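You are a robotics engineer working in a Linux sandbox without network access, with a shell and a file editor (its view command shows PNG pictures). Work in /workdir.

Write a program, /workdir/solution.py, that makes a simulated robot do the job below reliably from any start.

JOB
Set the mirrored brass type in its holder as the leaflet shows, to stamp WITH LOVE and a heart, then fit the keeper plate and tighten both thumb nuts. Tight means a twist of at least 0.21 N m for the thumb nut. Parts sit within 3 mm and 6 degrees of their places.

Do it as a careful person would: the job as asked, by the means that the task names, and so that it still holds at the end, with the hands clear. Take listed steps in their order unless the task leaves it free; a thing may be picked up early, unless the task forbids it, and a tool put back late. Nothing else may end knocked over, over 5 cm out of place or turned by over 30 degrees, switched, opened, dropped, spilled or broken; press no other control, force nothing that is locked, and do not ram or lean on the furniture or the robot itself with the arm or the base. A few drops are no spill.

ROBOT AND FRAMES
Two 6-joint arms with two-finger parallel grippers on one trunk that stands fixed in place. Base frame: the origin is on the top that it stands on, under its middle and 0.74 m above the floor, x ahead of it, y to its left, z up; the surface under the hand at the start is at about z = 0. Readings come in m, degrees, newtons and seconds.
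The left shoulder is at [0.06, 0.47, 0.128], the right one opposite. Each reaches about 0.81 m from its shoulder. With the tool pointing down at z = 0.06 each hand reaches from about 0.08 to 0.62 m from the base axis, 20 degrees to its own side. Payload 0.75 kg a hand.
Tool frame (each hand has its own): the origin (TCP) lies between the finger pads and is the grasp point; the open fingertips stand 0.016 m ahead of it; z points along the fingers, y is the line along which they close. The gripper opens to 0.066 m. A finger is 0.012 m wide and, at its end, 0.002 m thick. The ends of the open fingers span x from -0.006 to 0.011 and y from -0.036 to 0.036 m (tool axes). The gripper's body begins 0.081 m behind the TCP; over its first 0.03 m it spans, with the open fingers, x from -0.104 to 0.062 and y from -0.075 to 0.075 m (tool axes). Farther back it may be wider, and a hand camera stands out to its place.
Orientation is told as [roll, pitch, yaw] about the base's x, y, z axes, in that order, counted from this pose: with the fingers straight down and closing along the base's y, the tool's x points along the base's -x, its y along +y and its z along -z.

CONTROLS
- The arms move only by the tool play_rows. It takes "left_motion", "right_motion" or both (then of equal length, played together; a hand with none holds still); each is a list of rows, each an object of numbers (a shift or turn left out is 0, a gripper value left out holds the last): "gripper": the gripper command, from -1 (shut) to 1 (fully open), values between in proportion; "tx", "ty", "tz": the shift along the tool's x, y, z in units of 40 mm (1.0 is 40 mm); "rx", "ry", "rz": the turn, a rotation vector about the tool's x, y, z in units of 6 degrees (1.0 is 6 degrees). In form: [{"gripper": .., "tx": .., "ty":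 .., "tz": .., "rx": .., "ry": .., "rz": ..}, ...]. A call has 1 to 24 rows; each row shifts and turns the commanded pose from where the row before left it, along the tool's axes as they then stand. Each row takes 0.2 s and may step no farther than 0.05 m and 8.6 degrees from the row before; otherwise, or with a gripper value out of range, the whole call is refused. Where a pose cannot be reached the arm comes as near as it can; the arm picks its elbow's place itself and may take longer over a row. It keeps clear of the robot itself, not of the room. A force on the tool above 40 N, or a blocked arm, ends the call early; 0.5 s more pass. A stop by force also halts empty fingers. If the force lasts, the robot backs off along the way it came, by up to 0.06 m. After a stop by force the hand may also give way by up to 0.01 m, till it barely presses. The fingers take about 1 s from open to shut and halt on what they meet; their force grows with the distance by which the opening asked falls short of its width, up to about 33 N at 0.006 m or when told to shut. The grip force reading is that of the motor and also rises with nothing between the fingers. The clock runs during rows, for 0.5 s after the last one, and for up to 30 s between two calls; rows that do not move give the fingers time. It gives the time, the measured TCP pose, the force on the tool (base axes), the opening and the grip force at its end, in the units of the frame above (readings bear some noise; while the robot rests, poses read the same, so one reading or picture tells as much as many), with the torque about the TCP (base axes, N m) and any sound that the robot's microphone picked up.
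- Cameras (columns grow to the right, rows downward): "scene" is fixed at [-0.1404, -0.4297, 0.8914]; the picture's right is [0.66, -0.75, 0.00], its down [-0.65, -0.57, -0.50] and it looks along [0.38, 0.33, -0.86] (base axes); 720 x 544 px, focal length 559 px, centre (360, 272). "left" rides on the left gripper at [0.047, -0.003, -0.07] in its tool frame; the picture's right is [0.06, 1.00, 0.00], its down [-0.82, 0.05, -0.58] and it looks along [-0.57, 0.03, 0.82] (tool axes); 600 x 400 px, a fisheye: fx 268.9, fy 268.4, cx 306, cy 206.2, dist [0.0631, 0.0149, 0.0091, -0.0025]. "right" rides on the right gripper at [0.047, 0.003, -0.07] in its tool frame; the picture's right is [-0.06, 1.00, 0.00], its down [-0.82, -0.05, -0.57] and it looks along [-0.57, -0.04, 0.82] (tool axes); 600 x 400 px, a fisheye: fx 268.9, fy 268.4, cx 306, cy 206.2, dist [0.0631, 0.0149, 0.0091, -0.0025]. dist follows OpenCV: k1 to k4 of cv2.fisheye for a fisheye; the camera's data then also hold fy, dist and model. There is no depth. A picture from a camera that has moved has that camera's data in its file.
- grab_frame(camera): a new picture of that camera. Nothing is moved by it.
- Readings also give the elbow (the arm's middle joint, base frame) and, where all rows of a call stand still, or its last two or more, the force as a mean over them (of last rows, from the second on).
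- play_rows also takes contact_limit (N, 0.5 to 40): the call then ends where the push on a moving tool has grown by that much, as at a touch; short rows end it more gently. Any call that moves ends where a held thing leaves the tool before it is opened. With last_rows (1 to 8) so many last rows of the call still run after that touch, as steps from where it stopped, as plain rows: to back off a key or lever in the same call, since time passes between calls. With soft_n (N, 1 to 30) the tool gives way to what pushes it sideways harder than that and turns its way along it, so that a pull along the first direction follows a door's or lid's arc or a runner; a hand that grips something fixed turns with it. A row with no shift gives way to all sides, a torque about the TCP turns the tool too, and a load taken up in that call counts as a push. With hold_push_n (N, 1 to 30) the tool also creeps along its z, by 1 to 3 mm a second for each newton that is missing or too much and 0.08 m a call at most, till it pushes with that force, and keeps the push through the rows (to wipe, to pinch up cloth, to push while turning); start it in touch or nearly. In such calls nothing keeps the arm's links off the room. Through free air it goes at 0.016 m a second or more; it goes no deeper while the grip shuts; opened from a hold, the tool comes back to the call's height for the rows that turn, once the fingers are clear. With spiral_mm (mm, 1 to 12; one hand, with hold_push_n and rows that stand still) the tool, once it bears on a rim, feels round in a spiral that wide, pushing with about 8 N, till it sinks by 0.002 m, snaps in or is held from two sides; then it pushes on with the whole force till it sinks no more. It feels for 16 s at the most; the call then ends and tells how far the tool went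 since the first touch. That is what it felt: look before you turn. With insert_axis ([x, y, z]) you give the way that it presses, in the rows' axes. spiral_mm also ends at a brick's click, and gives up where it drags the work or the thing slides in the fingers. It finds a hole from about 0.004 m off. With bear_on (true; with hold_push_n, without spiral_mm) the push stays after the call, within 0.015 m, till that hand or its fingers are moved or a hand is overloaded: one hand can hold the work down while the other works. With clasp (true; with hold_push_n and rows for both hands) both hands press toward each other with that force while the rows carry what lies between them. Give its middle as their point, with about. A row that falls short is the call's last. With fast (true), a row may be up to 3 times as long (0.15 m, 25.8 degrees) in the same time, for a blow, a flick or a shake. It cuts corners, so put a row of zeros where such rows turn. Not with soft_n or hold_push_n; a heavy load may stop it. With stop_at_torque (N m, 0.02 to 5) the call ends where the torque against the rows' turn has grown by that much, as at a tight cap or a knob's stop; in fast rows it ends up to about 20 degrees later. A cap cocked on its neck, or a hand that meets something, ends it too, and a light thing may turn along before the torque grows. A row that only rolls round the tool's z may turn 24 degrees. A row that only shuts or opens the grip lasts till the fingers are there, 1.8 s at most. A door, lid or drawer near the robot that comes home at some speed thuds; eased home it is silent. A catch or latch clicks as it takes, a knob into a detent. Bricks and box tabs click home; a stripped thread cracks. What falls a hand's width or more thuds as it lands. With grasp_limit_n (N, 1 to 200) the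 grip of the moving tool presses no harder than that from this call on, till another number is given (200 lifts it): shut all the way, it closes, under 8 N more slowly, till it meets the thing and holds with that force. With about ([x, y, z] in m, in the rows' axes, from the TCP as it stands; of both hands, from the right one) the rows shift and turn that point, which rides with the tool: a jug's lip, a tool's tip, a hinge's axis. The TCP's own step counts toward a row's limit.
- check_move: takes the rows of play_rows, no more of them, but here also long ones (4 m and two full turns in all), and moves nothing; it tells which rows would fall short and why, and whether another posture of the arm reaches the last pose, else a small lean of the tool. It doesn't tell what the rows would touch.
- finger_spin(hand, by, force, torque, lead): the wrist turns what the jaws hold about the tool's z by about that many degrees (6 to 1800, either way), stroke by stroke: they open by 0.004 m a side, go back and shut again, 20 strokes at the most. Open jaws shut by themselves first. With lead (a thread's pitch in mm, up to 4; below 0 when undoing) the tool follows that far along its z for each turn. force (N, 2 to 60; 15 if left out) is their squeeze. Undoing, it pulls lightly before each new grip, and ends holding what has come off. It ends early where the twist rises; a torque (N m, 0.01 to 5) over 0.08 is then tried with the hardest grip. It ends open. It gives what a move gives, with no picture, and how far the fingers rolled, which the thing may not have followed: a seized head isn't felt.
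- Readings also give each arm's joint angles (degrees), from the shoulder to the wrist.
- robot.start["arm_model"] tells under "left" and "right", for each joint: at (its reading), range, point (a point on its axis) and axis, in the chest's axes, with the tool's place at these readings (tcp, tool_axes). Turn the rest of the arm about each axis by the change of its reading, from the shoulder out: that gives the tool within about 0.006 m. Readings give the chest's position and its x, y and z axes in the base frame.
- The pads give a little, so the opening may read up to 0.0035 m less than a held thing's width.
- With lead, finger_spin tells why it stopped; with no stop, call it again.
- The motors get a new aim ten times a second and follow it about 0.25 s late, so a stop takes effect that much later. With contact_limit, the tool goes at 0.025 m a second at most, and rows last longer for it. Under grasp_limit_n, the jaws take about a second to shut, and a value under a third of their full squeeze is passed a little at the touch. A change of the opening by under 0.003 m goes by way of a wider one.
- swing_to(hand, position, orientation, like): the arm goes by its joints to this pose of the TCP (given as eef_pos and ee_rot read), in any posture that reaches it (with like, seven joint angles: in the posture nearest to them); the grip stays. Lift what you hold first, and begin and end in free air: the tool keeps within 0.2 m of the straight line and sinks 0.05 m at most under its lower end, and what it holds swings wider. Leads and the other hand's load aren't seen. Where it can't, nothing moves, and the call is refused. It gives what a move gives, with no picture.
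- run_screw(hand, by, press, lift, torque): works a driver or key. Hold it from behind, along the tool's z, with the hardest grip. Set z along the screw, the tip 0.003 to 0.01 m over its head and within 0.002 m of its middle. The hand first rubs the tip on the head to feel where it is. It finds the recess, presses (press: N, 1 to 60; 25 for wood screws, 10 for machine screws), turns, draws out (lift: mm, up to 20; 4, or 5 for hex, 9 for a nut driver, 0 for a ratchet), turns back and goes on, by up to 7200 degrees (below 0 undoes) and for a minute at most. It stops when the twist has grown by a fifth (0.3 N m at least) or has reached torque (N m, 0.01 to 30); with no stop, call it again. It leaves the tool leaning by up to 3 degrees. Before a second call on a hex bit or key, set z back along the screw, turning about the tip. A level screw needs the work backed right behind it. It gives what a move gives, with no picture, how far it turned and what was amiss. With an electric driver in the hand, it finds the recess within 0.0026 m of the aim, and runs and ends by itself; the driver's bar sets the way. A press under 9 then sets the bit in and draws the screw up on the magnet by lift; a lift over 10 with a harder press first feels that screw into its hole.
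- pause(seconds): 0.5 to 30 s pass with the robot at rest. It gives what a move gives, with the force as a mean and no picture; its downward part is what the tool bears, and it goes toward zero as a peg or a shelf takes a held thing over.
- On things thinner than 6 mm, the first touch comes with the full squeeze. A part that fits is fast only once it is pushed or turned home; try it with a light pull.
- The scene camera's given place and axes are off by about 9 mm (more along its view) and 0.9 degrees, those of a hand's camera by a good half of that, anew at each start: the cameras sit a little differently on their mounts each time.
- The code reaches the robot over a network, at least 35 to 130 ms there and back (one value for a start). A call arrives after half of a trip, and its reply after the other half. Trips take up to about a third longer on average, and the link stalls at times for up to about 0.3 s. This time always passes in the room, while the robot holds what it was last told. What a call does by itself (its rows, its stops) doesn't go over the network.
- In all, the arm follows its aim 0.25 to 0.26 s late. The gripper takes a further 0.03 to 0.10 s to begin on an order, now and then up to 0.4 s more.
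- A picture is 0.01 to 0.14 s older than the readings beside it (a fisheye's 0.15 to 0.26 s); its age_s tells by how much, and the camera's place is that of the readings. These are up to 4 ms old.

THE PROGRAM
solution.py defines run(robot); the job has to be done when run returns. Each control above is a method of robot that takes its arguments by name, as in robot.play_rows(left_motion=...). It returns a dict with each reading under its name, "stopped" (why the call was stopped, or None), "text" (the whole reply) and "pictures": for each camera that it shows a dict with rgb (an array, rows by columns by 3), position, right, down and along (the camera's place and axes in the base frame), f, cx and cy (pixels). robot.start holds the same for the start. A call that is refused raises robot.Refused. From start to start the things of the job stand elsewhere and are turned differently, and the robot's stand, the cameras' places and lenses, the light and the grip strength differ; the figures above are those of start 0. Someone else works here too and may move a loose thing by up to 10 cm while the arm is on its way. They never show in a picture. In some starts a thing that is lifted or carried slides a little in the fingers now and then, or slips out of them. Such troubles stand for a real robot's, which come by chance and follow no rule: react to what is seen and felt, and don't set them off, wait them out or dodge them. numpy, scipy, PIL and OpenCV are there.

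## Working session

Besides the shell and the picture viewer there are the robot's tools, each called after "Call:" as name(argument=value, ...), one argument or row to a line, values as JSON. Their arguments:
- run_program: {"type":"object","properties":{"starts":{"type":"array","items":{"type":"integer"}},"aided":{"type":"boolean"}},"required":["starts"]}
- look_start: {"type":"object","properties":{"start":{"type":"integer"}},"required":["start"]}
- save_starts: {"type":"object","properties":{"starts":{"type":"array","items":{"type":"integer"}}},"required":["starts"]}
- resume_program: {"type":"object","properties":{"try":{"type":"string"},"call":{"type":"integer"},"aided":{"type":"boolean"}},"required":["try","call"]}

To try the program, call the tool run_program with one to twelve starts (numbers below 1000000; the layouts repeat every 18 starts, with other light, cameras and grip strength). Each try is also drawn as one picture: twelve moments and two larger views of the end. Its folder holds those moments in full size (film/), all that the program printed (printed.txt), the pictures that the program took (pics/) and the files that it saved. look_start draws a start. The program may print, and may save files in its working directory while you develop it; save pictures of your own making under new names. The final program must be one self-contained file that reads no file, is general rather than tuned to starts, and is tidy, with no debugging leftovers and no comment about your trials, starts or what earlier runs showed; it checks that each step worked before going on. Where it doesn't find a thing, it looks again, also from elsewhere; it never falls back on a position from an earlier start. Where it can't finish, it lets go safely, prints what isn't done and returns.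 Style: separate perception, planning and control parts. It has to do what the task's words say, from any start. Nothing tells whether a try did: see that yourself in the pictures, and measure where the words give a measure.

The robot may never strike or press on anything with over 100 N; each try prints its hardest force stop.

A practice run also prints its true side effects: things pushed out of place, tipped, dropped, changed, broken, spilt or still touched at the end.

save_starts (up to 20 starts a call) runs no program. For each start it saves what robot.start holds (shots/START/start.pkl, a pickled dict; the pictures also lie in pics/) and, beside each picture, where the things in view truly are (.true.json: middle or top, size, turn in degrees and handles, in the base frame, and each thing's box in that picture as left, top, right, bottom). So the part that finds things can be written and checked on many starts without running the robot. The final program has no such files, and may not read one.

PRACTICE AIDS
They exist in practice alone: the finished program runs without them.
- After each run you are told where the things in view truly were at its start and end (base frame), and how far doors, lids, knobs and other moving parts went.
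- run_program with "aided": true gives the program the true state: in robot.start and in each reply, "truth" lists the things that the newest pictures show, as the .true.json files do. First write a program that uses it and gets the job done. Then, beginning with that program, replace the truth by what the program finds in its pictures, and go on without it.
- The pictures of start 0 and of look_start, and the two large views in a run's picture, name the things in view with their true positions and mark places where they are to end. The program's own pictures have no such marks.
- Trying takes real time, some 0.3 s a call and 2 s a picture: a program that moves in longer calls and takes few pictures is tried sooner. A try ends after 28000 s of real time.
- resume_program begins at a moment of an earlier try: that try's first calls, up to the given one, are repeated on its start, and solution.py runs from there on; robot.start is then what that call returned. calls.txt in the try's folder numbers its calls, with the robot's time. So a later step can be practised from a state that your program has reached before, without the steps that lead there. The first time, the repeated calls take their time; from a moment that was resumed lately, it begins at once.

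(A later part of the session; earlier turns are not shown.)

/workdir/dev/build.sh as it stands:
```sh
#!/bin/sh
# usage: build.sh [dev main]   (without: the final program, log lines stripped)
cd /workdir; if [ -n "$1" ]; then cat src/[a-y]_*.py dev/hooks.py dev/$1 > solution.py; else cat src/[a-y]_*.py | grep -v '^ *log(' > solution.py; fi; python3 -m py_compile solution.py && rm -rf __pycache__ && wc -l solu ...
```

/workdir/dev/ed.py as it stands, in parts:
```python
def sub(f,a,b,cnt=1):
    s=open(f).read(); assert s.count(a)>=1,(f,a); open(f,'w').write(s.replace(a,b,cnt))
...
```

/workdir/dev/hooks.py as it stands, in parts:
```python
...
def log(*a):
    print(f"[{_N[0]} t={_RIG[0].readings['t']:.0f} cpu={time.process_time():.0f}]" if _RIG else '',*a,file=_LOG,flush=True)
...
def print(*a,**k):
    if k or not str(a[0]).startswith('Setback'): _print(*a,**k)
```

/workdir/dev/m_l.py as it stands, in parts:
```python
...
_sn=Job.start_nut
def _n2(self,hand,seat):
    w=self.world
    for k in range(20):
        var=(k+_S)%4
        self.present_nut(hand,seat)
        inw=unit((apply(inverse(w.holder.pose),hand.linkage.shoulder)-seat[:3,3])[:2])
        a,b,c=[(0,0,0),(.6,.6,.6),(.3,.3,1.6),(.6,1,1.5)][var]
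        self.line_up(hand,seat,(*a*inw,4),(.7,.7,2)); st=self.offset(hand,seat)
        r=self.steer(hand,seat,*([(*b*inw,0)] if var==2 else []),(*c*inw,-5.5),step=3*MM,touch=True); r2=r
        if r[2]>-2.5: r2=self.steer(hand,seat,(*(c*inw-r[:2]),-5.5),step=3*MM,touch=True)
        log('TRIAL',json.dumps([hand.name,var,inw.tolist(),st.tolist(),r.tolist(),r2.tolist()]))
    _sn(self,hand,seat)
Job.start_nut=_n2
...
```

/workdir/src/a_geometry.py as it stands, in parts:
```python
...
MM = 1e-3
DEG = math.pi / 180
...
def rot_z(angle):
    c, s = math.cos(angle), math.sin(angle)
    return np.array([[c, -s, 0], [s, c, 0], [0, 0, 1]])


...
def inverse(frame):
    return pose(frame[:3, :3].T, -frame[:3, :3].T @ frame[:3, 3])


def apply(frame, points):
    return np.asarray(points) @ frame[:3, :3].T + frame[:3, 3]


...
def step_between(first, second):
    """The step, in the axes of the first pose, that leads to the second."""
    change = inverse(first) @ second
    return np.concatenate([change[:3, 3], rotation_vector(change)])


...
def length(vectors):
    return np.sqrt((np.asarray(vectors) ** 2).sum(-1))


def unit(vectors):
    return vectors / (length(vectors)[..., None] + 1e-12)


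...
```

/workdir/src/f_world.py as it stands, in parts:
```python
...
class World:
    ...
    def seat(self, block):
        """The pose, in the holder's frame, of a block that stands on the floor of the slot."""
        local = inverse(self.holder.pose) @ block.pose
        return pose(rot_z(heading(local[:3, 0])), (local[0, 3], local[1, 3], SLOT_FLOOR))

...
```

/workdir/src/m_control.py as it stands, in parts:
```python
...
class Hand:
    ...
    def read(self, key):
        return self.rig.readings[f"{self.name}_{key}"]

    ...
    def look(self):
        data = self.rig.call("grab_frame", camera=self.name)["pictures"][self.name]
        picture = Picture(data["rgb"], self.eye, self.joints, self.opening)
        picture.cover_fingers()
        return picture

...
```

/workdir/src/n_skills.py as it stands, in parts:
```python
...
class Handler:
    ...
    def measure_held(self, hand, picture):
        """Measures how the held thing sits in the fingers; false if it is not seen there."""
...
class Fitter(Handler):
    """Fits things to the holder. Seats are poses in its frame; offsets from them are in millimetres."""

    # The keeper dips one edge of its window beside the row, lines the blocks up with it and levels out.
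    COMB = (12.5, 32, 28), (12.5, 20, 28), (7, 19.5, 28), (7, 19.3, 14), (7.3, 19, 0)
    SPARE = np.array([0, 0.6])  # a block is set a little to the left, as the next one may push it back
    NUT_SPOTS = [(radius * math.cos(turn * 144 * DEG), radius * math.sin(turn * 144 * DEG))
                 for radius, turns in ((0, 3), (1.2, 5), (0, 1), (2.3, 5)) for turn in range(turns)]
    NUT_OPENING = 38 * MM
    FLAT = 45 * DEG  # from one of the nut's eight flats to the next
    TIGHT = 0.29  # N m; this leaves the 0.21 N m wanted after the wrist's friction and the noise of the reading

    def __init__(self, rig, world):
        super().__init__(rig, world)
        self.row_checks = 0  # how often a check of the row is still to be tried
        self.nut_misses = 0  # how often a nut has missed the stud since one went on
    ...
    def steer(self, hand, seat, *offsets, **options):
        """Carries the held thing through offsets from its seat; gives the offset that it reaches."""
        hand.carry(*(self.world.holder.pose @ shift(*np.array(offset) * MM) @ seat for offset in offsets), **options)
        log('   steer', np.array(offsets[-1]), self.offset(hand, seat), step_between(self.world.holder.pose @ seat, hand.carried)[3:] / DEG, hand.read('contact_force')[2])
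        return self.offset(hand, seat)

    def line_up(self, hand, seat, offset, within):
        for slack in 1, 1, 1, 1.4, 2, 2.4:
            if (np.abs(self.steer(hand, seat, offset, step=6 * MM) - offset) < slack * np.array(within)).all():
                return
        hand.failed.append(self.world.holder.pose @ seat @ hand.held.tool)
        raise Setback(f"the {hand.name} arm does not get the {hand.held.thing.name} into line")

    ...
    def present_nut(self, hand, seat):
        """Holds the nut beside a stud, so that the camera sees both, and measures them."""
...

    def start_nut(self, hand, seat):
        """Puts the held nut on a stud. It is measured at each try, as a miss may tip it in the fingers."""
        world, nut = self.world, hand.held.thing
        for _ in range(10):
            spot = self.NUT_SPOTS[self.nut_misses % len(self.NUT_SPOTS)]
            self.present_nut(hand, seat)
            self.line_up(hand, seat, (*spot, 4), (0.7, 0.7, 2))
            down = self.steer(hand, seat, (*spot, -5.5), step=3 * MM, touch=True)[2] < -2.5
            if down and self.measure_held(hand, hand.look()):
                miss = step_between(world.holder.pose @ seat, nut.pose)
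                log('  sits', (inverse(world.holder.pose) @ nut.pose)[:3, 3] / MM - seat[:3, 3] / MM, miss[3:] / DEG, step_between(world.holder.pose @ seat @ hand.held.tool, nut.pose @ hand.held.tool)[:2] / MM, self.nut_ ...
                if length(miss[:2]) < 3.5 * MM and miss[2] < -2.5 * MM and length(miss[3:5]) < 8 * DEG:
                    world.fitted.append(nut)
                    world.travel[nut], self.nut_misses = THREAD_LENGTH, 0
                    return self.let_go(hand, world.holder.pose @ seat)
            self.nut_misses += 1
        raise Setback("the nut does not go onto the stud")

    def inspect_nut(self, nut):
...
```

```bash
cd /workdir; cat dev/ed.py; cat > /tmp/e1.py <<'E'
exec(open('/workdir/dev/ed.py').read())
sub(N,'''    def start_nut(self, hand, seat):
''','''    def lower_nut(self, hand, seat, spot):
        """Lowers the held nut at a spot, and rubs it back there if it slides off; gives the offset reached."""
        # An arm that presses down gives way outward, so the aim lies a little toward its shoulder.
        shoulder = apply(inverse(self.world.holder.pose), hand.linkage.shoulder)
        aim = spot + 0.6 * unit((shoulder - seat[:3, 3])[:2])
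        self.line_up(hand, seat, (*aim, 4), (0.7, 0.7, 2))
        reached = self.steer(hand, seat, (*aim, -5.5), step=3 * MM, touch=True)
        if reached[2] > -2.5:
            reached = self.steer(hand, seat, (*(aim + spot - reached[:2]), -5.5), step=3 * MM, touch=True)
        return reached

    def start_nut(self, hand, seat):
''')
sub(N,'''            spot = self.NUT_SPOTS[self.nut_misses % len(self.NUT_SPOTS)]
            self.present_nut(hand, seat)
            self.line_up(hand, seat, (*spot, 4), (0.7, 0.7, 2))
            down = self.steer(hand, seat, (*spot, -5.5), step=3 * MM, touch=True)[2] < -2.5
            if down and self.measure_held(hand, hand.look()):
''','''            self.present_nut(hand, seat)
            reached = self.lower_nut(hand, seat, self.NUT_SPOTS[self.nut_misses % len(self.NUT_SPOTS)])
            if reached[2] < -2.5 and self.measure_held(hand, hand.look()):
''')
sub(N,'''            self.nut_misses += 1
''','''            self.nut_misses += 1
            self.steer(hand, seat, (*reached[:2], 5), step=1.5 * MM, touch=True)
''')
sub(N,'''    NUT_SPOTS = [(radius * math.cos(turn * 144 * DEG), radius * math.sin(turn * 144 * DEG))
''','''    NUT_SPOTS = [radius * rot_z(turn * 144 * DEG)[:2, 0]
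''')
E
python3 /tmp/e1.py; grep -n "def rot_z" -A4 src/a_*.py
python3 - <<'E'
s=open('/workdir/dev/m_l.py').read()
a=s.index("    for k in range(20):"); b=s.index("    _sn(self,hand,seat)")
s=s[:a]+'''    for k in range(10):
        self.present_nut(hand,seat)
        r=self.lower_nut(hand,seat,self.NUT_SPOTS[0]); ok=None
        if r[2]<-2.5 and self.measure_held(hand, hand.look()):
            miss = step_between(w.holder.pose @ seat, hand.held.thing.pose)
            ok=bool(length(miss[:2]) < 3.5 * MM and miss[2] < -2.5 * MM and length(miss[3:5]) < 8 * DEG)
        r2=self.steer(hand, seat, (*r[:2], 5), step=1.5 * MM, touch=True)
        log('TRIAL',json.dumps([hand.name,ok,np.round(r,2).tolist(),np.round(r2,2).tolist()]))
'''+s[b:]
open('/workdir/dev/m_m.py','w').write(s)
E
dev/build.sh m_m.py
```

```text
def sub(f,a,b,cnt=1):
    s=open(f).read(); assert s.count(a)>=1,(f,a); open(f,'w').write(s.replace(a,b,cnt))
def between(f,a,b,new):
    s=open(f).read(); i=s.index(a); j=s.index(b,i) if b else len(s); open(f,'w').write(s[:i]+new+s[j:])
B,C,D,T,F,G,M,N,P=(f'/workdir/src/{x}.py' for x in('b_models','c_vision','d_calibrate','e_things','f_world','g_plan','m_control','n_skills','p_job'))
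38:def rot_z(angle):
39-    c, s = math.cos(angle), math.sin(angle)
40-    return np.array([[c, -s, 0], [s, c, 0], [0, 0, 1]])
41-
42-
2972 solution.py
```

Call:
run_program(
  starts=[126,127,129,132,133,136,137,87],
  aided=true,
)

```text
start 126: the program ran to its end; ended at 438 s after 337 calls; force stops 0; side effects: none; picture: runs/040_start126/film.png
truly, at the start (base frame, m): steel type holder middle [0.237, -0.061, 0.027], turned -104.0 degrees; letter w type block middle [0.203, 0.108, 0.025], turned 180.0 degrees; letter i type block middle [0.437, -0.322, 0.025], turned -43.0 degrees; letter t type block middle [0.157, -0.349, 0.017], turned 71.0 degrees; letter h type block middle [0.152, -0.262, 0.017], turned -146.0 degrees; blank type block middle [0.34, 0.264, 0.021], turned 135.0 degrees; letter l type block middle [0.428, -0.071, 0.025], turned -99.0 degrees; letter o type block middle [0.387, 0.039, 0.025], turned 15.0 degrees; letter v type block middle [0.416, -0.291, 0.025], turned -92.0 degrees; letter e type block middle [0.236, -0.262, 0.025], turned -105.0 degrees; heart type block middle [0.19, 0.315, 0.017], turned 110.0 degrees; black keeper plate middle [0.34, -0.04, 0.023], turned -90.0 degrees; thumb nut middle [0.4, 0.244, 0.015], turned 180.0 degrees; thumb nut middle [0.398, -0.253, 0.015], turned -21.0 degrees; letter s type block middle [0.35, 0.16, 0.025], turned -90.0 degrees; letter n type block middle [0.295, 0.16, 0.025], turned -90.0 degrees
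truly, at the end (base frame, m): steel type holder middle [0.236, -0.062, 0.027], turned -104.0 degrees; letter w type block middle [0.203, 0.108, 0.025], turned 180.0 degrees; letter i type block middle [0.437, -0.322, 0.025], turned -43.0 degrees; letter t type block middle [0.157, -0.349, 0.017], turned 71.0 degrees; letter h type block middle [0.152, -0.262, 0.017], turned -146.0 degrees; blank type block middle [0.34, 0.264, 0.021], turned 135.0 degrees; letter l type block middle [0.428, -0.071, 0.025], turned -99.0 degrees; letter o type block middle [0.387, 0.039, 0.025], turned 15.0 degrees; letter v type block middle [0.416, -0.291, 0.025], turned -92.0 degrees; letter e type block middle [0.236, -0.262, 0.025], turned -105.0 degrees; heart type block middle [0.19, 0.315, 0.017], turned 110.0 degrees; black keeper plate middle [0.238, -0.063, 0.033], turned -104.0 degrees; thumb nut middle [0.263, 0.047, 0.047], turned 155.0 degrees; thumb nut middle [0.21, -0.171, 0.047], turned -1.0 degrees; letter a type block middle [0.24, 0.19, 0.025], turned -90.0 degrees; letter n type block middle [0.295, 0.16, 0.025], turned -90.0 degrees
END []

start 127: the program ran to its end; ended at 441 s after 331 calls; force stops 0; side effects: none; picture: runs/040_start127/film.png
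truly, at the start (base frame, m): steel type holder middle [0.152, -0.018, 0.024], turned 72.0 degrees; letter w type block middle [0.166, 0.195, 0.017], turned 163.0 degrees; letter i type block middle [0.294, -0.067, 0.025], turned 29.0 degrees; letter t type block middle [0.245, -0.347, 0.017], turned 135.0 degrees; letter h type block middle [0.292, -0.001, 0.025], turned 149.0 degrees; blank type block middle [0.405, 0.094, 0.021], turned -153.0 degrees; letter l type block middle [0.32, -0.236, 0.025], turned -4.0 degrees; letter o type block middle [0.239, 0.368, 0.017], turned 124.0 degrees; letter v type block middle [0.173, -0.344, 0.017], turned -11.0 degrees; letter e type block middle [0.255, 0.003, 0.025], turned -83.0 degrees; heart type block middle [0.267, 0.314, 0.025], turned 78.0 degrees; black keeper plate middle [0.34, 0.01, 0.023], turned -90.0 degrees; thumb nut middle [0.45, 0.015, 0.009], turned 94.0 degrees; thumb nut middle [0.255, 0.098, 0.015], turned 25.0 degrees; letter s type block middle [0.35, 0.21, 0.025], turned -90.0 degrees; letter a type block middle [0.24, 0.24, 0.025], turned -90.0 degrees
truly, at the end (base frame, m): steel type holder middle [0.149, -0.019, 0.024], turned 72.0 degrees; letter w type block middle [0.166, 0.195, 0.017], turned 163.0 degrees; letter i type block middle [0.294, -0.067, 0.025], turned 29.0 degrees; letter t type block middle [0.245, -0.347, 0.017], turned 135.0 degrees; letter h type block middle [0.292, -0.001, 0.025], turned 149.0 degrees; blank type block middle [0.405, 0.094, 0.021], turned -153.0 degrees; letter l type block middle [0.32, -0.236, 0.025], turned -4.0 degrees; letter o type block middle [0.239, 0.368, 0.017], turned 124.0 degrees; letter v type block middle [0.173, -0.344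, 0.017], turned -11.0 degrees; letter e type block middle [0.255, 0.003, 0.025], turned -83.0 degrees; heart type block middle [0.267, 0.314, 0.025], turned 78.0 degrees; black keeper plate middle [0.147, -0.017, 0.029], turned -108.0 degrees; thumb nut middle [0.182, 0.088, 0.046], turned 79.0 degrees; thumb nut middle [0.113, -0.125, 0.042], turned -114.0 degrees; letter a type block middle [0.24, 0.24, 0.025], turned -90.0 degrees; letter n type block middle [0.295, 0.21, 0.025], turned -90.0 degrees
END []

start 129: the program ran to its end; ended at 650 s after 479 calls; force stops 0; side effects: none; picture: runs/040_start129/film.png
truly, at the start (base frame, m): steel type holder middle [0.202, 0.01, 0.027], turned -90.0 degrees; letter w type block middle [0.351, -0.019, 0.025], turned 17.0 degrees; letter i type block middle [0.114, -0.021, 0.017], turned 14.0 degrees; letter t type block middle [0.377, -0.2, 0.025], turned 20.0 degrees; letter h type block middle [0.317, -0.191, 0.025], turned 115.0 degrees; blank type block middle [0.093, 0.198, 0.013], turned 97.0 degrees; letter l type block middle [0.289, -0.34, 0.007], turned 116.0 degrees; letter o type block middle [0.392, 0.351, 0.017], turned 115.0 degrees; letter v type block middle [0.377, -0.253, 0.025], turned -66.0 degrees; letter e type block middle [0.347, -0.088, 0.025], turned 140.0 degrees; heart type block middle [0.112, 0.276, 0.007], turned -155.0 degrees; black keeper plate middle [0.29, 0.01, 0.023], turned -90.0 degrees; thumb nut middle [0.397, 0.052, 0.011], turned 172.0 degrees; thumb nut middle [0.369, 0.135, 0.015], turned -73.0 degrees; type board middle [0.27, 0.01, 0.01], turned -90.0 degrees; type leaflet middle [0.554, 0.008, 0.133], turned -89.0 degrees
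truly, at the end (base frame, m): steel type holder middle [0.205, -0.016, 0.027], turned -91.0 degrees; letter w type block middle [0.351, -0.019, 0.025], turned 17.0 degrees; letter i type block middle [0.114, -0.021, 0.017], turned 14.0 degrees; letter t type block middle [0.377, -0.2, 0.025], turned 20.0 degrees; letter h type block middle [0.317, -0.191, 0.025], turned 115.0 degrees; blank type block middle [0.093, 0.198, 0.013], turned 97.0 degrees; letter l type block middle [0.289, -0.34, 0.007], turned 116.0 degrees; letter o type block middle [0.392, 0.351, 0.017], turned 115.0 degrees; letter v type block middle [0.377, -0.253, 0.025], turned -66.0 degrees; letter e type block middle [0.347, -0.088, 0.025], turned 140.0 degrees; heart type block middle [0.112, 0.276, 0.007], turned -155.0 degrees; black keeper plate middle [0.207, -0.017, 0.033], turned -91.0 degrees; thumb nut middle [0.206, 0.096, 0.047], turned 148.0 degrees; thumb nut middle [0.204, -0.128, 0.047], turned 121.0 degrees; letter a type block middle [0.19, 0.24, 0.025], turned -90.0 degrees; letter n type block middle [0.245, 0.21, 0.025], turned -90.0 degrees
END []

start 132: the program ran to its end; ended at 338 s after 267 calls; force stops 0; side effects: none; picture: runs/040_start132/film.png
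truly, at the start (base frame, m): steel type holder middle [0.202, -0.04, 0.027], turned -90.0 degrees; letter w type block middle [0.22, 0.303, 0.009], turned -15.0 degrees; letter i type block middle [0.353, -0.159, 0.025], turned -133.0 degrees; letter t type block middle [0.413, -0.245, 0.007], turned 157.0 degrees; letter h type block middle [0.342, -0.266, 0.025], turned -75.0 degrees; blank type block middle [0.198, 0.296, 0.007], turned -97.0 degrees; letter l type block middle [0.002, -0.141, 0.017], turned 41.0 degrees; letter o type block middle [0.079, 0.234, 0.017], turned 75.0 degrees; letter v type block middle [0.124, -0.356, 0.007], turned -169.0 degrees; letter e type block middle [0.104, -0.086, 0.017], turned -110.0 degrees; heart type block middle [0.344, 0.25, 0.025], turned -78.0 degrees; black keeper plate middle [0.29, -0.04, 0.023], turned -90.0 degrees; thumb nut middle [0.102, 0.138, 0.007], turned -153.0 degrees; thumb nut middle [0.268, -0.413, 0.007], turned 113.0 degrees; type board middle [0.27, -0.04, 0.01], turned -90.0 degrees; letter s type block middle [0.3, 0.16, 0.025], turned -90.0 degrees
truly, at the end (base frame, m): steel type holder middle [0.202, -0.04, 0.027], turned -90.0 degrees; letter w type block middle [0.22, 0.303, 0.009], turned -15.0 degrees; letter i type block middle [0.353, -0.159, 0.025], turned -133.0 degrees; letter t type block middle [0.413, -0.245, 0.007], turned 157.0 degrees; letter h type block middle [0.342, -0.266, 0.025], turned -75.0 degrees; blank type block middle [0.198, 0.296, 0.007], turned -97.0 degrees; letter l type block middle [0.002, -0.141, 0.017], turned 41.0 degrees; letter o type block middle [0.079, 0.234, 0.017], turned 75.0 degrees; letter v type block middle [0.124, -0.356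, 0.007], turned -169.0 degrees; letter e type block middle [0.104, -0.086, 0.017], turned -110.0 degrees; heart type block middle [0.344, 0.25, 0.025], turned -78.0 degrees; black keeper plate middle [0.202, -0.039, 0.033], turned -90.0 degrees; thumb nut middle [0.202, 0.072, 0.047], turned -138.0 degrees; thumb nut middle [0.203, -0.152, 0.047], turned 163.0 degrees; letter a type block middle [0.19, 0.19, 0.025], turned -90.0 degrees; letter n type block middle [0.245, 0.16, 0.025], turned -90.0 degrees
END []

start 133: the program ran to its end; ended at 398 s after 305 calls; force stops 0; side effects: none; picture: runs/040_start133/film.png
truly, at the start (base frame, m): steel type holder middle [0.252, 0.06, 0.027], turned -90.0 degrees; letter w type block middle [0.434, 0.112, 0.025], turned -28.0 degrees; letter i type block middle [0.08, -0.07, 0.017], turned -120.0 degrees; letter t type block middle [0.303, -0.288, 0.017], turned -97.0 degrees; letter h type block middle [0.388, -0.288, 0.009], turned 8.0 degrees; blank type block middle [0.224, 0.395, 0.013], turned -35.0 degrees; letter l type block middle [0.247, -0.28, 0.017], turned 21.0 degrees; letter o type block middle [0.288, 0.405, 0.017], turned 58.0 degrees; letter v type block middle [0.334, -0.22, 0.025], turned -70.0 degrees; letter e type block middle [0.4, -0.137, 0.025], turned 164.0 degrees; heart type block middle [0.117, 0.262, 0.017], turned -54.0 degrees; black keeper plate middle [0.34, 0.06, 0.023], turned -90.0 degrees; thumb nut middle [0.4, -0.004, 0.015], turned 124.0 degrees; thumb nut middle [0.157, -0.269, 0.007], turned 8.0 degrees; type board middle [0.32, 0.06, 0.01], turned -90.0 degrees; letter n type block middle [0.295, 0.26, 0.025], turned -90.0 degrees
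truly, at the end (base frame, m): steel type holder middle [0.252, 0.06, 0.027], turned -90.0 degrees; letter w type block middle [0.434, 0.112, 0.025], turned -28.0 degrees; letter i type block middle [0.08, -0.07, 0.017], turned -120.0 degrees; letter t type block middle [0.303, -0.288, 0.017], turned -97.0 degrees; letter h type block middle [0.388, -0.288, 0.009], turned 8.0 degrees; blank type block middle [0.224, 0.395, 0.013], turned -35.0 degrees; letter l type block middle [0.247, -0.28, 0.017], turned 21.0 degrees; letter o type block middle [0.288, 0.405, 0.017], turned 58.0 degrees; letter v type block middle [0.334, -0.22, 0.025], turned -70.0 degrees; letter e type block middle [0.4, -0.137, 0.025], turned 164.0 degrees; heart type block middle [0.117, 0.262, 0.017], turned -54.0 degrees; black keeper plate middle [0.252, 0.06, 0.033], turned -89.0 degrees; thumb nut middle [0.252, -0.052, 0.047], turned -5.0 degrees; thumb nut middle [0.251, 0.172, 0.047], turned 157.0 degrees; letter a type block middle [0.24, 0.29, 0.025], turned -90.0 degrees; letter n type block middle [0.295, 0.26, 0.025], turned -90.0 degrees
END []

start 136: the program ran to its end; ended at 716 s after 518 calls; force stops 0; side effects: none; picture: runs/040_start136/film.png
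truly, at the start (base frame, m): steel type holder middle [0.152, 0.06, 0.027], turned -90.0 degrees; letter w type block middle [0.222, 0.355, 0.025], turned -54.0 degrees; letter i type block middle [0.081, 0.071, 0.017], turned -55.0 degrees; letter t type block middle [0.354, -0.212, 0.017], turned 111.0 degrees; letter h type block middle [0.063, -0.296, 0.017], turned -101.0 degrees; blank type block middle [0.104, 0.276, 0.021], turned 116.0 degrees; letter l type block middle [0.375, -0.029, 0.009], turned 105.0 degrees; letter o type block middle [0.334, 0.047, 0.025], turned -118.0 degrees; letter v type block middle [0.223, -0.249, 0.025], turned -140.0 degrees; letter e type block middle [0.141, -0.28, 0.007], turned -73.0 degrees; heart type block middle [0.381, 0.371, 0.017], turned 120.0 degrees; black keeper plate middle [0.24, 0.06, 0.023], turned -90.0 degrees; thumb nut middle [0.137, 0.345, 0.015], turned -31.0 degrees; thumb nut middle [0.178, -0.15, 0.015], turned -21.0 degrees; letter s type block middle [0.25, 0.26, 0.025], turned -90.0 degrees; letter n type block middle [0.195, 0.26, 0.025], turned -90.0 degrees
truly, at the end (base frame, m): steel type holder middle [0.184, -0.06, 0.033], turned -68.0 degrees; letter w type block middle [0.222, 0.355, 0.025], turned -54.0 degrees; letter i type block middle [0.081, 0.071, 0.017], turned -55.0 degrees; letter t type block middle [0.354, -0.212, 0.017], turned 111.0 degrees; letter h type block middle [0.063, -0.296, 0.017], turned -101.0 degrees; blank type block middle [0.104, 0.276, 0.021], turned 116.0 degrees; letter l type block middle [0.375, -0.029, 0.009], turned 105.0 degrees; letter o type block middle [0.334, 0.047, 0.025], turned -118.0 degrees; letter v type block middle [0.223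, -0.249, 0.025], turned -140.0 degrees; letter e type block middle [0.141, -0.28, 0.007], turned -73.0 degrees; heart type block middle [0.381, 0.371, 0.017], turned 120.0 degrees; black keeper plate middle [0.182, -0.063, 0.038], turned -68.0 degrees; thumb nut middle [0.138, 0.042, 0.053], turned 147.0 degrees; thumb nut middle [0.223, -0.166, 0.052], turned -57.0 degrees; letter s type block middle [0.25, 0.26, 0.025], turned -90.0 degrees; letter n type block middle [0.195, 0.26, 0.025], turned -90.0 degrees
END []

start 137: the program ran to its end; ended at 372 s after 300 calls; force stops 0; side effects: none; picture: runs/040_start137/film.png
truly, at the start (base frame, m): steel type holder middle [0.252, 0.06, 0.027], turned -90.0 degrees; letter w type block middle [0.307, 0.358, 0.025], turned 48.0 degrees; letter i type block middle [0.158, -0.022, 0.009], turned -85.0 degrees; letter t type block middle [0.169, -0.294, 0.017], turned -22.0 degrees; letter h type block middle [0.426, -0.132, 0.025], turned 121.0 degrees; blank type block middle [0.292, 0.217, 0.021], turned 180.0 degrees; letter l type block middle [0.315, -0.258, 0.017], turned -86.0 degrees; letter o type block middle [0.412, 0.127, 0.025], turned 69.0 degrees; letter v type block middle [0.148, -0.123, 0.017], turned -137.0 degrees; letter e type block middle [0.291, -0.114, 0.025], turned -74.0 degrees; heart type block middle [0.349, 0.211, 0.025], turned 171.0 degrees; black keeper plate middle [0.34, 0.06, 0.023], turned -90.0 degrees; thumb nut middle [0.186, 0.438, 0.007], turned 67.0 degrees; thumb nut middle [0.331, -0.321, 0.007], turned 62.0 degrees; type board middle [0.32, 0.06, 0.01], turned -90.0 degrees; letter s type block middle [0.35, 0.26, 0.025], turned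 -90.0 degrees
truly, at the end (base frame, m): steel type holder middle [0.252, 0.06, 0.027], turned -90.0 degrees; letter w type block middle [0.307, 0.358, 0.025], turned 48.0 degrees; letter i type block middle [0.158, -0.022, 0.009], turned -85.0 degrees; letter t type block middle [0.169, -0.294, 0.017], turned -22.0 degrees; letter h type block middle [0.426, -0.132, 0.025], turned 121.0 degrees; blank type block middle [0.292, 0.217, 0.021], turned 180.0 degrees; letter l type block middle [0.315, -0.258, 0.017], turned -86.0 degrees; letter o type block middle [0.412, 0.127, 0.025], turned 69.0 degrees; letter v type block middle [0.148, -0.123, 0.017], turned -137.0 degrees; letter e type block middle [0.291, -0.114, 0.025], turned -74.0 degrees; heart type block middle [0.349, 0.211, 0.025], turned 171.0 degrees; black keeper plate middle [0.253, 0.06, 0.033], turned -89.0 degrees; thumb nut middle [0.251, 0.172, 0.047], turned -113.0 degrees; thumb nut middle [0.253, -0.052, 0.047], turned 96.0 degrees; letter a type block middle [0.24, 0.29, 0.025], turned -90.0 degrees; letter n type block middle [0.295, 0.26, 0.025], turned -90.0 degrees
END []

start 87: the program ran to its end; ended at 360 s after 271 calls; force stops 0; side effects: none; picture: runs/040_start87/film.png
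truly, at the start (base frame, m): steel type holder middle [0.162, -0.099, 0.019], turned 88.0 degrees; letter w type block middle [0.234, 0.233, 0.025], turned -115.0 degrees; letter i type block middle [0.27, -0.093, 0.025], turned -63.0 degrees; letter t type block middle [0.465, -0.175, 0.007], turned -174.0 degrees; letter h type block middle [0.347, -0.33, 0.015], turned 13.0 degrees; blank type block middle [0.47, 0.056, 0.007], turned 31.0 degrees; letter l type block middle [0.426, -0.122, 0.025], turned 134.0 degrees; letter o type block middle [0.467, -0.02, 0.007], turned 139.0 degrees; letter v type block middle [0.258, -0.134, 0.025], turned 30.0 degrees; letter e type block middle [0.396, -0.002, 0.025], turned -154.0 degrees; heart type block middle [0.334, 0.312, 0.017], turned -167.0 degrees; black keeper plate middle [0.343, -0.039, 0.023], turned -90.0 degrees; thumb nut middle [0.417, 0.197, 0.015], turned -171.0 degrees; thumb nut middle [0.255, -0.031, 0.015], turned -134.0 degrees; letter n type block middle [0.297, 0.16, 0.025], turned -89.0 degrees; letter s type block middle [0.352, 0.161, 0.025], turned -89.0 degrees
truly, at the end (base frame, m): steel type holder middle [0.162, -0.1, 0.019], turned 88.0 degrees; letter w type block middle [0.234, 0.233, 0.025], turned -115.0 degrees; letter i type block middle [0.27, -0.093, 0.025], turned -63.0 degrees; letter h type block middle [0.347, -0.33, 0.015], turned 12.0 degrees; blank type block middle [0.47, 0.056, 0.007], turned 31.0 degrees; letter l type block middle [0.426, -0.122, 0.025], turned 134.0 degrees; letter o type block middle [0.467, -0.02, 0.007], turned 139.0 degrees; letter v type block middle [0.258, -0.134, 0.025], turned 30.0 degrees; letter e type block middle [0.396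, -0.002, 0.025], turned -154.0 degrees; heart type block middle [0.334, 0.312, 0.017], turned -167.0 degrees; black keeper plate middle [0.162, -0.101, 0.025], turned -91.0 degrees; thumb nut middle [0.166, 0.012, 0.039], turned 165.0 degrees; thumb nut middle [0.159, -0.212, 0.039], turned -145.0 degrees; letter a type block middle [0.241, 0.19, 0.025], turned -89.0 degrees; letter n type block middle [0.297, 0.16, 0.025], turned -89.0 degrees; letter s type block middle [0.352, 0.161, 0.025], turned -89.0 degrees
END []
```

```bash
cd /workdir; cat > /tmp/s3.py <<'E'
import glob,json,re,numpy as np,sys
for f in sorted(glob.glob(f'runs/{sys.argv[1]}_start*/log.txt')):
    row=[];last=None
    for l in open(f):
        if 'TRIAL' in l:
            d=json.loads(l[l.index('TRIAL')+6:]); last=d; row.append(d[0][0]+{True:'+',False:'F',None:'-'}[d[1]])
        elif '  stud ' in l and last:
            v=np.array(l[l.rindex('[')+1:l.rindex(']')].split(),float); row[-1]+=f'{np.linalg.norm(v):.0f}'; last=None
        elif 'Setback' in l or 'SETBACK' in l: row.append('S')
    print(f[9:17],' '.join(row))
E
python3 /tmp/s3.py 040; grep -n "TRIAL" runs/040_start136/log.txt | cut -c1-150 | head -30
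```

```text
start126 l+0 l+0 l+0 l+1 l+0 l+0 l+0 l+0 l+1 l+0 r+0 r+0 r+0 r-1 r+ S0 r+0 r+0 r+0 r+0 r+0 r-0 r+0 r+0 r+1 r+0
start127 l+0 l+1 l+1 l-0 l+0 l+0 l+1 l+3 l+0 l+1 S r+0 r+0 r+0 rF0 r+1 r+0 r+1 r+0 r+0 r+1
start129 l+0 l+0 l+1 l+0 l+0 l+0 l+1 l+5 S S S l+0 lF0 l+0 lF1 l+1 l+1 l+0 l+0 l+0 l+0 r+1 r+0 r+0 r-0 r+0 r+0 r+1 r+0 r+0 r+0
start132 r+0 r+0 r+0 r-0 r+0 r+0 r+0 r+0 r+0 r+0 l+0 l+0 l+0 l+0 l-0 l+0 l+0 l+0 l+0 l+0
start133 r+0 r+0 r+1 r+1 r+1 r+1 r+0 r+0 r+0 r+0 l+1 l+1 lF1 l+0 l+0 l+0 l+0 l-1 lF0 l+0
start136 l+0 l+0 l+1 l+0 l-0 l+0 l+0 l+0 l+10 S l+0 l+0 l+0 l+1 l+0 l+0 l+0 l+0 l+0 l+0 r+0 r+0 r+8 S S S S S
start137 l+0 l+0 l+0 l+1 l+1 l+0 l+0 lF0 l+0 l+0 rF0 r+0 r+0 r+0 r+0 r+0 r+0 r-0 r+0 r+0
start87/ l+0 lF0 l+0 l+0 l+0 l+0 l+0 l+0 l+0 l+0 r+0 r+1 r-0 r+0 r+0 r+0 r-0 r+0 r+0 r+1
44:[103 t=162 cpu=15] TRIAL ["left", true, [-0.31, -0.34, -3.26], [-1.17, -0.6, 5.03]]
55:[112 t=173 cpu=15] TRIAL ["left", true, [-0.16, 0.39, -3.57], [-0.96, 2.47, 4.65]]
70:[125 t=187 cpu=15] TRIAL ["left", true, [0.27, -0.34, -5.1], [0.58, -1.88, 4.94]]
81:[134 t=198 cpu=15] TRIAL ["left", true, [-0.12, 0.11, -4.87], [0.22, -0.64, 3.77]]
91:[143 t=209 cpu=15] TRIAL ["left", null, [0.25, -2.72, -0.88], [0.63, -2.96, 5.6]]
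102:[152 t=220 cpu=16] TRIAL ["left", true, [-0.33, -0.73, -4.51], [-1.12, -0.44, 3.21]]
111:[159 t=229 cpu=16] TRIAL ["left", true, [-0.27, -0.35, -4.45], [-0.66, -0.05, 4.08]]
121:[167 t=239 cpu=16] TRIAL ["left", true, [-0.35, 0.23, -4.78], [-0.59, 0.29, 4.27]]
131:[175 t=249 cpu=16] TRIAL ["left", true, [0.0, -0.22, -4.88], [-2.33, 2.3, -2.37]]
159:[256 t=364 cpu=22] TRIAL ["left", true, [-0.1, -0.37, -4.51], [0.07, -1.63, 4.53]]
170:[265 t=375 cpu=22] TRIAL ["left", true, [0.04, 0.48, -3.67], [-0.47, 1.88, 4.2]]
180:[273 t=384 cpu=23] TRIAL ["left", true, [-0.4, -0.32, -4.13], [-0.06, -0.71, 5.57]]
190:[281 t=394 cpu=23] TRIAL ["left", true, [-0.33, 0.25, -3.63], [-0.96, 0.67, 4.28]]
199:[288 t=403 cpu=23] TRIAL ["left", true, [-0.3, 0.02, -3.22], [-0.1, 0.3, 5.22]]
208:[295 t=412 cpu=23] TRIAL ["left", true, [-0.37, -0.19, -3.88], [-0.65, 0.3, 3.36]]
219:[304 t=422 cpu=23] TRIAL ["left", true, [0.46, -0.24, -3.38], [0.89, -0.83, 4.5]]
229:[312 t=432 cpu=23] TRIAL ["left", true, [0.39, -0.28, -3.33], [0.47, -0.3, 5.01]]
239:[320 t=442 cpu=24] TRIAL ["left", true, [-0.39, -0.15, -4.03], [-0.14, -0.58, 5.25]]
249:[328 t=452 cpu=24] TRIAL ["left", true, [0.02, -0.22, -3.68], [-0.86, 0.49, 4.52]]
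287:[366 t=499 cpu=24] TRIAL ["right", true, [-0.74, -0.34, -3.08], [-0.38, -1.11, 6.41]]
297:[374 t=509 cpu=25] TRIAL ["right", true, [-0.21, -0.13, -3.07], [-0.7, -0.27, 6.29]]
308:[383 t=519 cpu=25] TRIAL ["right", true, [-0.34, 0.41, -2.71], [-0.29, -0.7, -2.23]]
```

```bash
cd /workdir; sed -n '128,158p;303,360p' runs/040_start136/log.txt | cut -c1-190
```

```text
[174 t=246 cpu=16]    nut held 1.5
[174 t=246 cpu=16]   held True [-0.04 -0.09  0.05 -0.45 -0.02  0.05]
[175 t=249 cpu=16]    steer [ 0.   -0.22  5.  ] [-2.33  2.3  -2.37] [-0.63 -1.17  0.09] -15.8
[175 t=249 cpu=16] TRIAL ["left", true, [0.0, -0.22, -4.88], [-2.33, 2.3, -2.37]]
[179 t=253 cpu=16]    nut held 1.38
[179 t=253 cpu=16]   held True [ 1.89 -0.15 -2.37 -0.47 -8.99  0.14]
[179 t=253 cpu=16]   stud -0.14 [ 9.55 -2.61 -0.05]
[186 t=264 cpu=16]   ANCHOR 0.32 [ 1.64 -3.4   0.56 -0.36  0.18 -0.08]
[186 t=264 cpu=16] SETBACK the holder is not where it was
[187 t=264 cpu=17] TRUTH H[154,23,27]-90/0 K[154,21,33]-90/0 N[144,100,94]113/1 N[178,-150,15]-21/0
[189 t=267 cpu=17]    nut held 1.52
[189 t=267 cpu=17]   held True [-0.12  0.33 -2.07  0.87  1.82 -0.16]
[191 t=271 cpu=17] put nut [225.58 210.52   8.  ] [-1.33  0.79  0.62  0.17  0.28  0.35]
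[194 t=275 cpu=17] TRUTH H[154,23,27]-90/0 K[154,21,33]-90/0 N[229,209,15]139/0 N[178,-150,15]-21/0
[242 t=342 cpu=18]   bar 0.86 0.67
[242 t=342 cpu=22] survey [('O', [333, 49, 23], 0), (None, [373, -28, 9], 95), ('T', [354, -210, 15], 0), ('heart', [379, 373, 15], 0), (None, [140, -278, 7], 90), ('blank', [102, 277, 21], 
[242 t=342 cpu=22] stock [('I', [80, 72, 15], 0)]
[243 t=342 cpu=22] TRUTH H[154,23,27]-90/0 K[154,21,33]-90/0 N[229,209,15]139/0 N[178,-150,15]-21/0
[243 t=342 cpu=22] approach nut True [226.65 210.42  14.47]
[245 t=349 cpu=22]    loose 1.31 0 0
[247 t=352 cpu=22] pick nut left ease 1.00 open 43 lean 0 err [ 1.26 -0.73 -1.63  0.14 -0.12 -0.02]
[248 t=353 cpu=22]   width -2.5 33.6
[251 t=357 cpu=22]    nut held 1.19
[251 t=357 cpu=22]   held True [-0.04  0.18  0.52  0.58 -0.2  -0.01]
[251 t=357 cpu=22]   stud 0.5 [ 0.47  1.19 -0.05]
[252 t=360 cpu=22]    steer [-0.16  0.58  4.  ] [ 1.42 -0.58  1.88] [-0.33  0.27  0.42] -1.9
[253 t=360 cpu=22]    steer [-0.16  0.58  4.  ] [-0.64  0.25  2.69] [0.02 0.04 0.01] -0.9
[254 t=362 cpu=22]    steer [-0.16  0.58 -5.5 ] [-0.1  -0.37 -4.51] [ 0.    0.18 -0.28] 5.9
[255 t=362 cpu=22]    nut held 1.38
[255 t=362 cpu=22]   held True [-0.38  0.26  0.04  1.34  0.53 -0.  ]
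[256 t=364 cpu=22]    steer [-0.1  -0.37  5.  ] [ 0.07 -1.63  4.53] [ 0.02  0.3  -0.48] -3.0
[380 t=515 cpu=25]    steer [-0.15 -0.58  4.  ] [-0.76 -0.39  4.09] [ 0.05 -0.09  0.02] -1.7
[381 t=517 cpu=25]    steer [-0.15 -0.58 -5.5 ] [-0.34  0.41 -2.71] [ 0.05 -0.09  0.  ] 8.4
[382 t=517 cpu=25]    nut held 1.4
[382 t=517 cpu=25]   held True [-1.3  -0.42  0.18 -1.48  1.33 -0.06]
[383 t=519 cpu=25]    steer [-0.34  0.41  5.  ] [-0.29 -0.7  -2.23] [-0.5  -0.01  0.23] -11.6
[383 t=519 cpu=25] TRIAL ["right", true, [-0.34, 0.41, -2.71], [-0.29, -0.7, -2.23]]
[387 t=523 cpu=25]    nut held 1.5
[387 t=523 cpu=25]   held True [ 0.52 -0.17 -4.09 -1.27 -2.82 -0.05]
[387 t=523 cpu=25]   stud -0.05 [ 0.53  7.76 -0.17]
[388 t=525 cpu=25] play_rows {'fast': True} STOP stopped in row 4 (right hand): the held thing left the tool; the commanded pose is now the measured one | right joints allow a turn about the
[388 t=525 cpu=25] SETBACK the right arm was stopped: stopped in row 4 (right hand): the held thing left the tool; the commanded pose is now the measured one
[389 t=525 cpu=25] TRUTH H[155,37,27]-91/0 K[155,36,33]-91/0 N[157,149,47]124/0 N[152,-75,47]-26/0
[389 t=525 cpu=25] SETBACK the nut has slipped out
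[390 t=525 cpu=25] TRUTH H[155,37,27]-91/0 K[155,36,33]-91/0 N[157,149,47]124/0 N[152,-75,47]-26/0
[398 t=540 cpu=26]    seed [152.21 -72.38  47.14] 0.67 1.43 [151.63 -73.09  46.5 ] 2
[398 t=540 cpu=27]    seed [155.21  -9.38  47.07] 0.32 0.64 [144.57  -4.8   47.68] 90
[398 t=540 cpu=27]    seed [128.21 -42.38  21.  ] 0.28 0.6 [120.93 -33.86  21.  ] 90
[398 t=540 cpu=27] stock [('nut', [152, -73, 47], 2)]
[399 t=540 cpu=28] TRUTH H[155,37,27]-91/0 K[155,36,33]-91/0 N[157,149,47]124/0 N[152,-75,47]-26/0
[399 t=540 cpu=28] approach nut False [151.63 -73.09  46.5 ]
[401 t=547 cpu=28]    loose 1.22 2 2
[403 t=550 cpu=28] pick nut right ease 1.00 open 43 lean 2 err [-0.11 -0.64 -1.27  0.15 -0.18 -0.14]
[404 t=551 cpu=28]   width -1.5 32.7
[408 t=556 cpu=28]    nut held 1.3
[408 t=556 cpu=28]   held True [ 1.78 -0.15  0.8  -0.59 -2.61  0.01]
[408 t=556 cpu=28]   stud -0.07 [ 7.02 -6.57  0.31]
[409 t=558 cpu=28] play_rows {'fast': True} STOP stopped in row 6 (right hand): the held thing left the tool; the commanded pose is now the measured one | right joints allow a turn about the
[409 t=558 cpu=28] SETBACK the right arm was stopped: stopped in row 6 (right hand): the held thing left the tool; the commanded pose is now the measured one
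[410 t=558 cpu=28] TRUTH H[184,-60,33]-68/12 K[182,-63,38]-68/12 N[138,42,53]147/12 N[223,-166,52]-57/12
[410 t=558 cpu=28] SETBACK the nut has slipped out
[411 t=558 cpu=28] TRUTH H[184,-60,33]-68/12 K[182,-63,38]-68/12 N[138,42,53]147/12 N[223,-166,52]-57/12
[419 t=572 cpu=29]    seed [ 253.73 -164.56   21.  ] 0.46 0.72 [ 252.3  -157.44   21.01] 90
[419 t=572 cpu=29]    seed [ 217.73 -182.56   21.  ] 0.45 0.6 [ 221.9  -182.13   21.01] 90
[419 t=572 cpu=30]    seed [ 241.73 -134.56   21.  ] 0.41 0.79 [ 246.26 -142.8    21.01] 90
[419 t=572 cpu=30]    seed [178.73 -53.56  21.  ] 0.33 0.59 [170.36 -42.19  46.34] 90
[419 t=572 cpu=31]    seed [ 235.73 -113.56   21.  ] 0.29 0.67 [ 227.58 -100.45   21.01] 90
[419 t=572 cpu=31]    seed [ 199.73 -101.56   21.  ] 0.29 0.75 [ 186.64 -111.66   26.91] 84
[419 t=572 cpu=31] stock [('V', [223, -247, 23], 0)]
[420 t=572 cpu=31] TRUTH H[184,-60,33]-68/12 K[182,-63,38]-68/12 N[138,42,53]147/12 N[223,-166,52]-57/12
[468 t=644 cpu=33]   bar 0.74 0.34
[468 t=644 cpu=33] SETBACK the holder is not to be seen
[469 t=644 cpu=33] TRUTH H[184,-60,33]-68/12 K[182,-63,38]-68/12 N[138,42,53]147/12 N[223,-166,52]-57/12
[516 t=708 cpu=34]   bar 0.71 0.35
[516 t=708 cpu=39]    seed [ 222.   -164.     51.62] 0.38 1.52 [ 222.45 -164.16   52.23] 12
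[516 t=708 cpu=39]    seed [120.  52.  21.] 0.35 1.08 [136.12  44.65  52.81] 15
[516 t=708 cpu=40]    seed [ -60. -149.   15.] 0.33 0.62 [ -72.43 -166.09   12.48] 149
[516 t=708 cpu=40]    seed [  3.   379.01  15.  ] 0.31 1.12 [ 11.01 369.95   9.91] 41
[516 t=708 cpu=41]    seed [ 240.   -131.     57.77] 0.29 0.56 [ 241.56 -130.71   21.02] 90
[516 t=708 cpu=41] survey [('O', [333, 49, 23], 0), (None, [373, -28, 9], 95), ('T', [353, -210, 15], 0), ('heart', [378, 373, 15], 0), (None, [140, -278, 7], 90), ('blank', [102, 277, 21], 
[517 t=708 cpu=41] TRUTH H[184,-60,33]-68/12 K[182,-63,38]-68/12 N[138,42,53]147/12 N[223,-166,52]-57/12
[518 t=708 cpu=41] END [] H[184,-60,33]-68/12 K[182,-63,38]-68/12 N[138,42,53]147/12 N[223,-166,52]-57/12
```

```bash
cd /workdir; cat src/p_job.py
```

```text
# ======================================================================================
# The job
# ======================================================================================

def explore(rig):
    """Calibrates the arms and finds everything on the table, if need be from other heights too."""
    eyes = [hand.eye for hand in rig.hands]
    for lift in 0, 30 * MM, 15 * MM:
        for eye in eyes:
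            eye.set(np.zeros(18))
        pictures = survey(rig, lift)
        poses = calibrate(eyes, pictures)
        leaflet = find_leaflet(pictures, poses["board"]) if poses else None
        if leaflet is not None:
            world = World(poses, leaflet, [apply(eye.base, eye.linkage.shoulder) for eye in eyes])
            world.take_stock(pictures)
            return world
    raise Setback("the board, the holder, the keeper and the leaflet were not all found")


def turned(seat, angles):
    return [seat @ pose(rot_z(angle * DEG)) for angle in angles]


class Job(Fitter):
    """Decides step by step what is to be done next, and makes up for setbacks."""

    def __init__(self, rig, world):
        super().__init__(rig, world)
        self.missing = []  # things that have to be looked for
        self.surveys = 0

    def undone(self):
        world = self.world
        return ([f"set {name}" for name in ROW[len(world.row):]] + ["fit the keeper"] * (not world.fitted)
                + ["tighten a nut"] * (2 - len(world.tight)))

    def work(self):
        setbacks = 0
        for _ in range(160):
            if not self.undone() or setbacks > 35 or self.surveys > 5:
                return
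            try:
                self.step()
            except Setback as setback:
                print(f"Setback: {setback}")
                log('SETBACK', setback)
                setbacks += 1
                self.missing += [setback.thing] if isinstance(setback, Missing) else []

    def step(self):
        world = self.world
        loose_nuts = [nut for nut in world.fitted[1:] if nut not in world.tight]
        if any(hand.held for hand in self.hands):
            self.put_away()
        elif self.missing:
            self.search(self.missing.pop())
        elif self.row_checks:
            self.row_checks -= 1
            self.even_row()
            self.row_checks = 0
        elif len(world.row) < len(ROW):
            self.fetch_block(ROW[len(world.row)])
        elif not world.fitted:
            self.find_keeper()
            self.fetch("keeper", world.keeper, turned(shift(0, 0, RAIL_TOP), (0, 180)), self.fit_keeper)
        elif loose_nuts:
            self.tighten(loose_nuts[0])
        elif len(world.nuts + world.fitted[1:]) < 2:
            self.look_over()
        else:
            self.fetch_nut(max(world.nuts[::-1], key=lambda nut: world.ground(nut.middle) > 12 * MM))

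    def fetch_block(self, name):
        """Takes the next block toward its place in the row, once nothing lies on the holder."""
        world, block = self.world, self.choose_block(name)
        seats = turned(slot_pose(len(world.row)), (0, 180) if name in SYMMETRIC else (0,))
        if world.strays:
            self.clear_away(max(world.strays, key=lambda stray: stray.middle[2]), seats)
        elif block:
            self.fetch(name, block, seats, self.set_block)
        else:
            self.seek_block(name, seats[0])

    def seek_block(self, name, seat):
        """Looks for a block all over the table, in its own place in the row, and among those taken for others."""
        self.look_over()
        if self.choose_block(name):
            return
        block = Thing(BLANK if name == "blank" else LETTER, self.world.holder.pose @ seat, name)
        if self.stands(block):
            log('  ADOPTED', name)
            self.world.row.append(block)
            self.row_checks = 2
        else:
            for other in self.world.blocks:
                other.sure = False

    def fetch_nut(self, nut):
        """Takes a nut toward the free stud, or the nearer one."""
        world = self.world
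        if not nut.standing and not nut.sure:
            return self.inspect_nut(nut)
        side = -world.seat(world.fitted[1])[1, 3] if world.fitted[1:] else world.seat(nut)[1, 3]
        stud = shift(0, math.copysign(STUD_OFFSET, side), STUD_TOP)
        self.fetch("nut", nut, turned(stud, range(0, 360, 30)), self.start_nut)

    def choose_block(self, name):
        """The block that is the one wanted, or else the one that most likely is."""
        def doubt(block):
            if block.name == name:
                return 0 if block.sure else 1
            if block.name is None:
                return 2 if block.standing else 3
            return 5 if block.sure else 4

        block = min(self.world.blocks[::-1], key=doubt, default=None)
        return block if block and doubt(block) < 5 else None

    def unread(self, thing):
        return thing in self.world.blocks and thing.standing and not thing.sure

    def planner(self, thing, seats):
        return Planner(self.world, self.hands, thing, [self.world.holder.pose @ seat for seat in seats])

    def reach_for(self, thing, seats, least_rests=0):
        """Brings a hand over a thing; gives the Move to take it, or None if it has to be planned anew."""
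        planner = self.planner(thing, seats)
        move = planner.plan(least_rests)
        if move:
            log('approach', thing.name, thing.sure, thing.middle / MM)
            return self.approach(move)
        if self.unread(thing):
            return self.read_closely(thing)
        drag = thing in self.world.loose and planner.drag()
        if drag:
            self.drag(*drag)
        raise Missing(thing, "is hemmed in")

    def take(self, move, seats, least_rests=0):
        """Picks a thing up; gives where it is to go next, and whether that is one of the seats."""
        self.pick(move)
        where, final = self.planner(move.grip.thing, seats).place(move.hand, move.hand.held, least_rests)
        if where is None:
            move.hand.failed.append(self.origin @ move.grip.tool)
            raise Setback("there is no place for the thing in the hand")
        return where, final

    def fetch(self, name, thing, seats, fit):
        """Takes a thing one stage nearer to one of its seats."""
        move = self.reach_for(thing, seats)
        if self.unread(thing):
            self.read_closely(thing)
        elif move and (thing.name == name or not thing.standing):
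            where, final = self.take(move, seats)
            if final:
                fit(move.hand, inverse(self.world.holder.pose) @ where)
            else:
                self.put_down(move.hand, where)

    def clear_away(self, block, seats):
        """Takes a block that has fallen on the holder to a rest on the table."""
        move = self.reach_for(block, seats, 1)
        if move:
            self.row_checks = 2
            self.put_down(move.hand, self.take(move, seats, 1)[0])

    def read_closely(self, block):
        pictures = block.views[-1:] + self.look_at(block.middle + 15 * MM * UP, 2, 0.13)
        self.world.name_block(block, pictures)
        log('read closely', block.name)
        if block.name is None:
            raise Missing(block, "cannot be read")
        block.sure = True

    def put_away(self):
        for hand in self.hands:
            if hand.held and hand.held.thing in self.world.row:
                self.let_go(hand, hand.carried)
            elif hand.held:
                hand.rise()
                self.check_hold(hand)
                planner = Planner(self.world, self.hands, hand.held.thing, [self.origin])
                self.put_down(hand, planner.refuge(hand, hand.held, self.origin))

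    def search(self, thing):
        """Looks for a thing round the place where it was last known to be."""
        self.world.forget(thing)
        if len(self.world.row) < len(ROW) and length(thing.middle - self.world.holder.middle) < 0.14:
            self.row_checks = 2  # it may have fallen on the row
        if thing in (self.world.holder, self.world.keeper):
            self.look_over()
        else:
            pictures = self.look_at(thing.middle, 4, 0.22)
            if not self.world.fitted and length(thing.middle - self.world.keeper.middle) < 0.14:
                self.world.examine_keeper(pictures)
            self.world.take_stock(pictures, around(thing.middle, 0.14))
            for found in self.world.loose:
                found.confirmed = length(found.middle - thing.middle) < 6 * MM
            if thing.shape is NUT and all(length(nut.middle - thing.middle) > 20 * MM for nut in self.world.nuts):
                self.world.mirages.append(thing)
        log('stock', [(t.name, np.round(t.middle * 1e3).astype(int).tolist(), round(tilt_of(t.pose[:3, 2]) / DEG)) for t in self.world.loose if length(t.middle - thing.middle) < 0.16])

    def look_over(self):
        self.surveys += 1
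        for hand in self.hands:
            self.park(hand)
        pictures = survey(self.rig, self.surveys % 3 * 12 * MM)
        self.world.find_bars(pictures)
        self.world.take_stock(pictures)
        log('survey', [(t.name, np.round(t.middle * 1e3).astype(int).tolist(), round(tilt_of(t.pose[:3, 2]) / DEG)) for t in self.world.loose])

    def leave(self):
        """Lets go of what is held and takes both hands clear."""
        for action in [self.put_away] * 2 + [functools.partial(self.park, hand) for hand in self.hands]:
            try:
                action()
            except Setback as setback:
                print(f"Setback: {setback}")


def run(robot):
    rig = Rig(robot)
    try:
        job = Job(rig, explore(rig))
    except Setback as setback:
        print(f"Nothing was done: {setback}")
        return
    job.work()
    job.leave()
    print("Not done: " + ", ".join(job.undone()) if job.undone() else "The job is done.")
```

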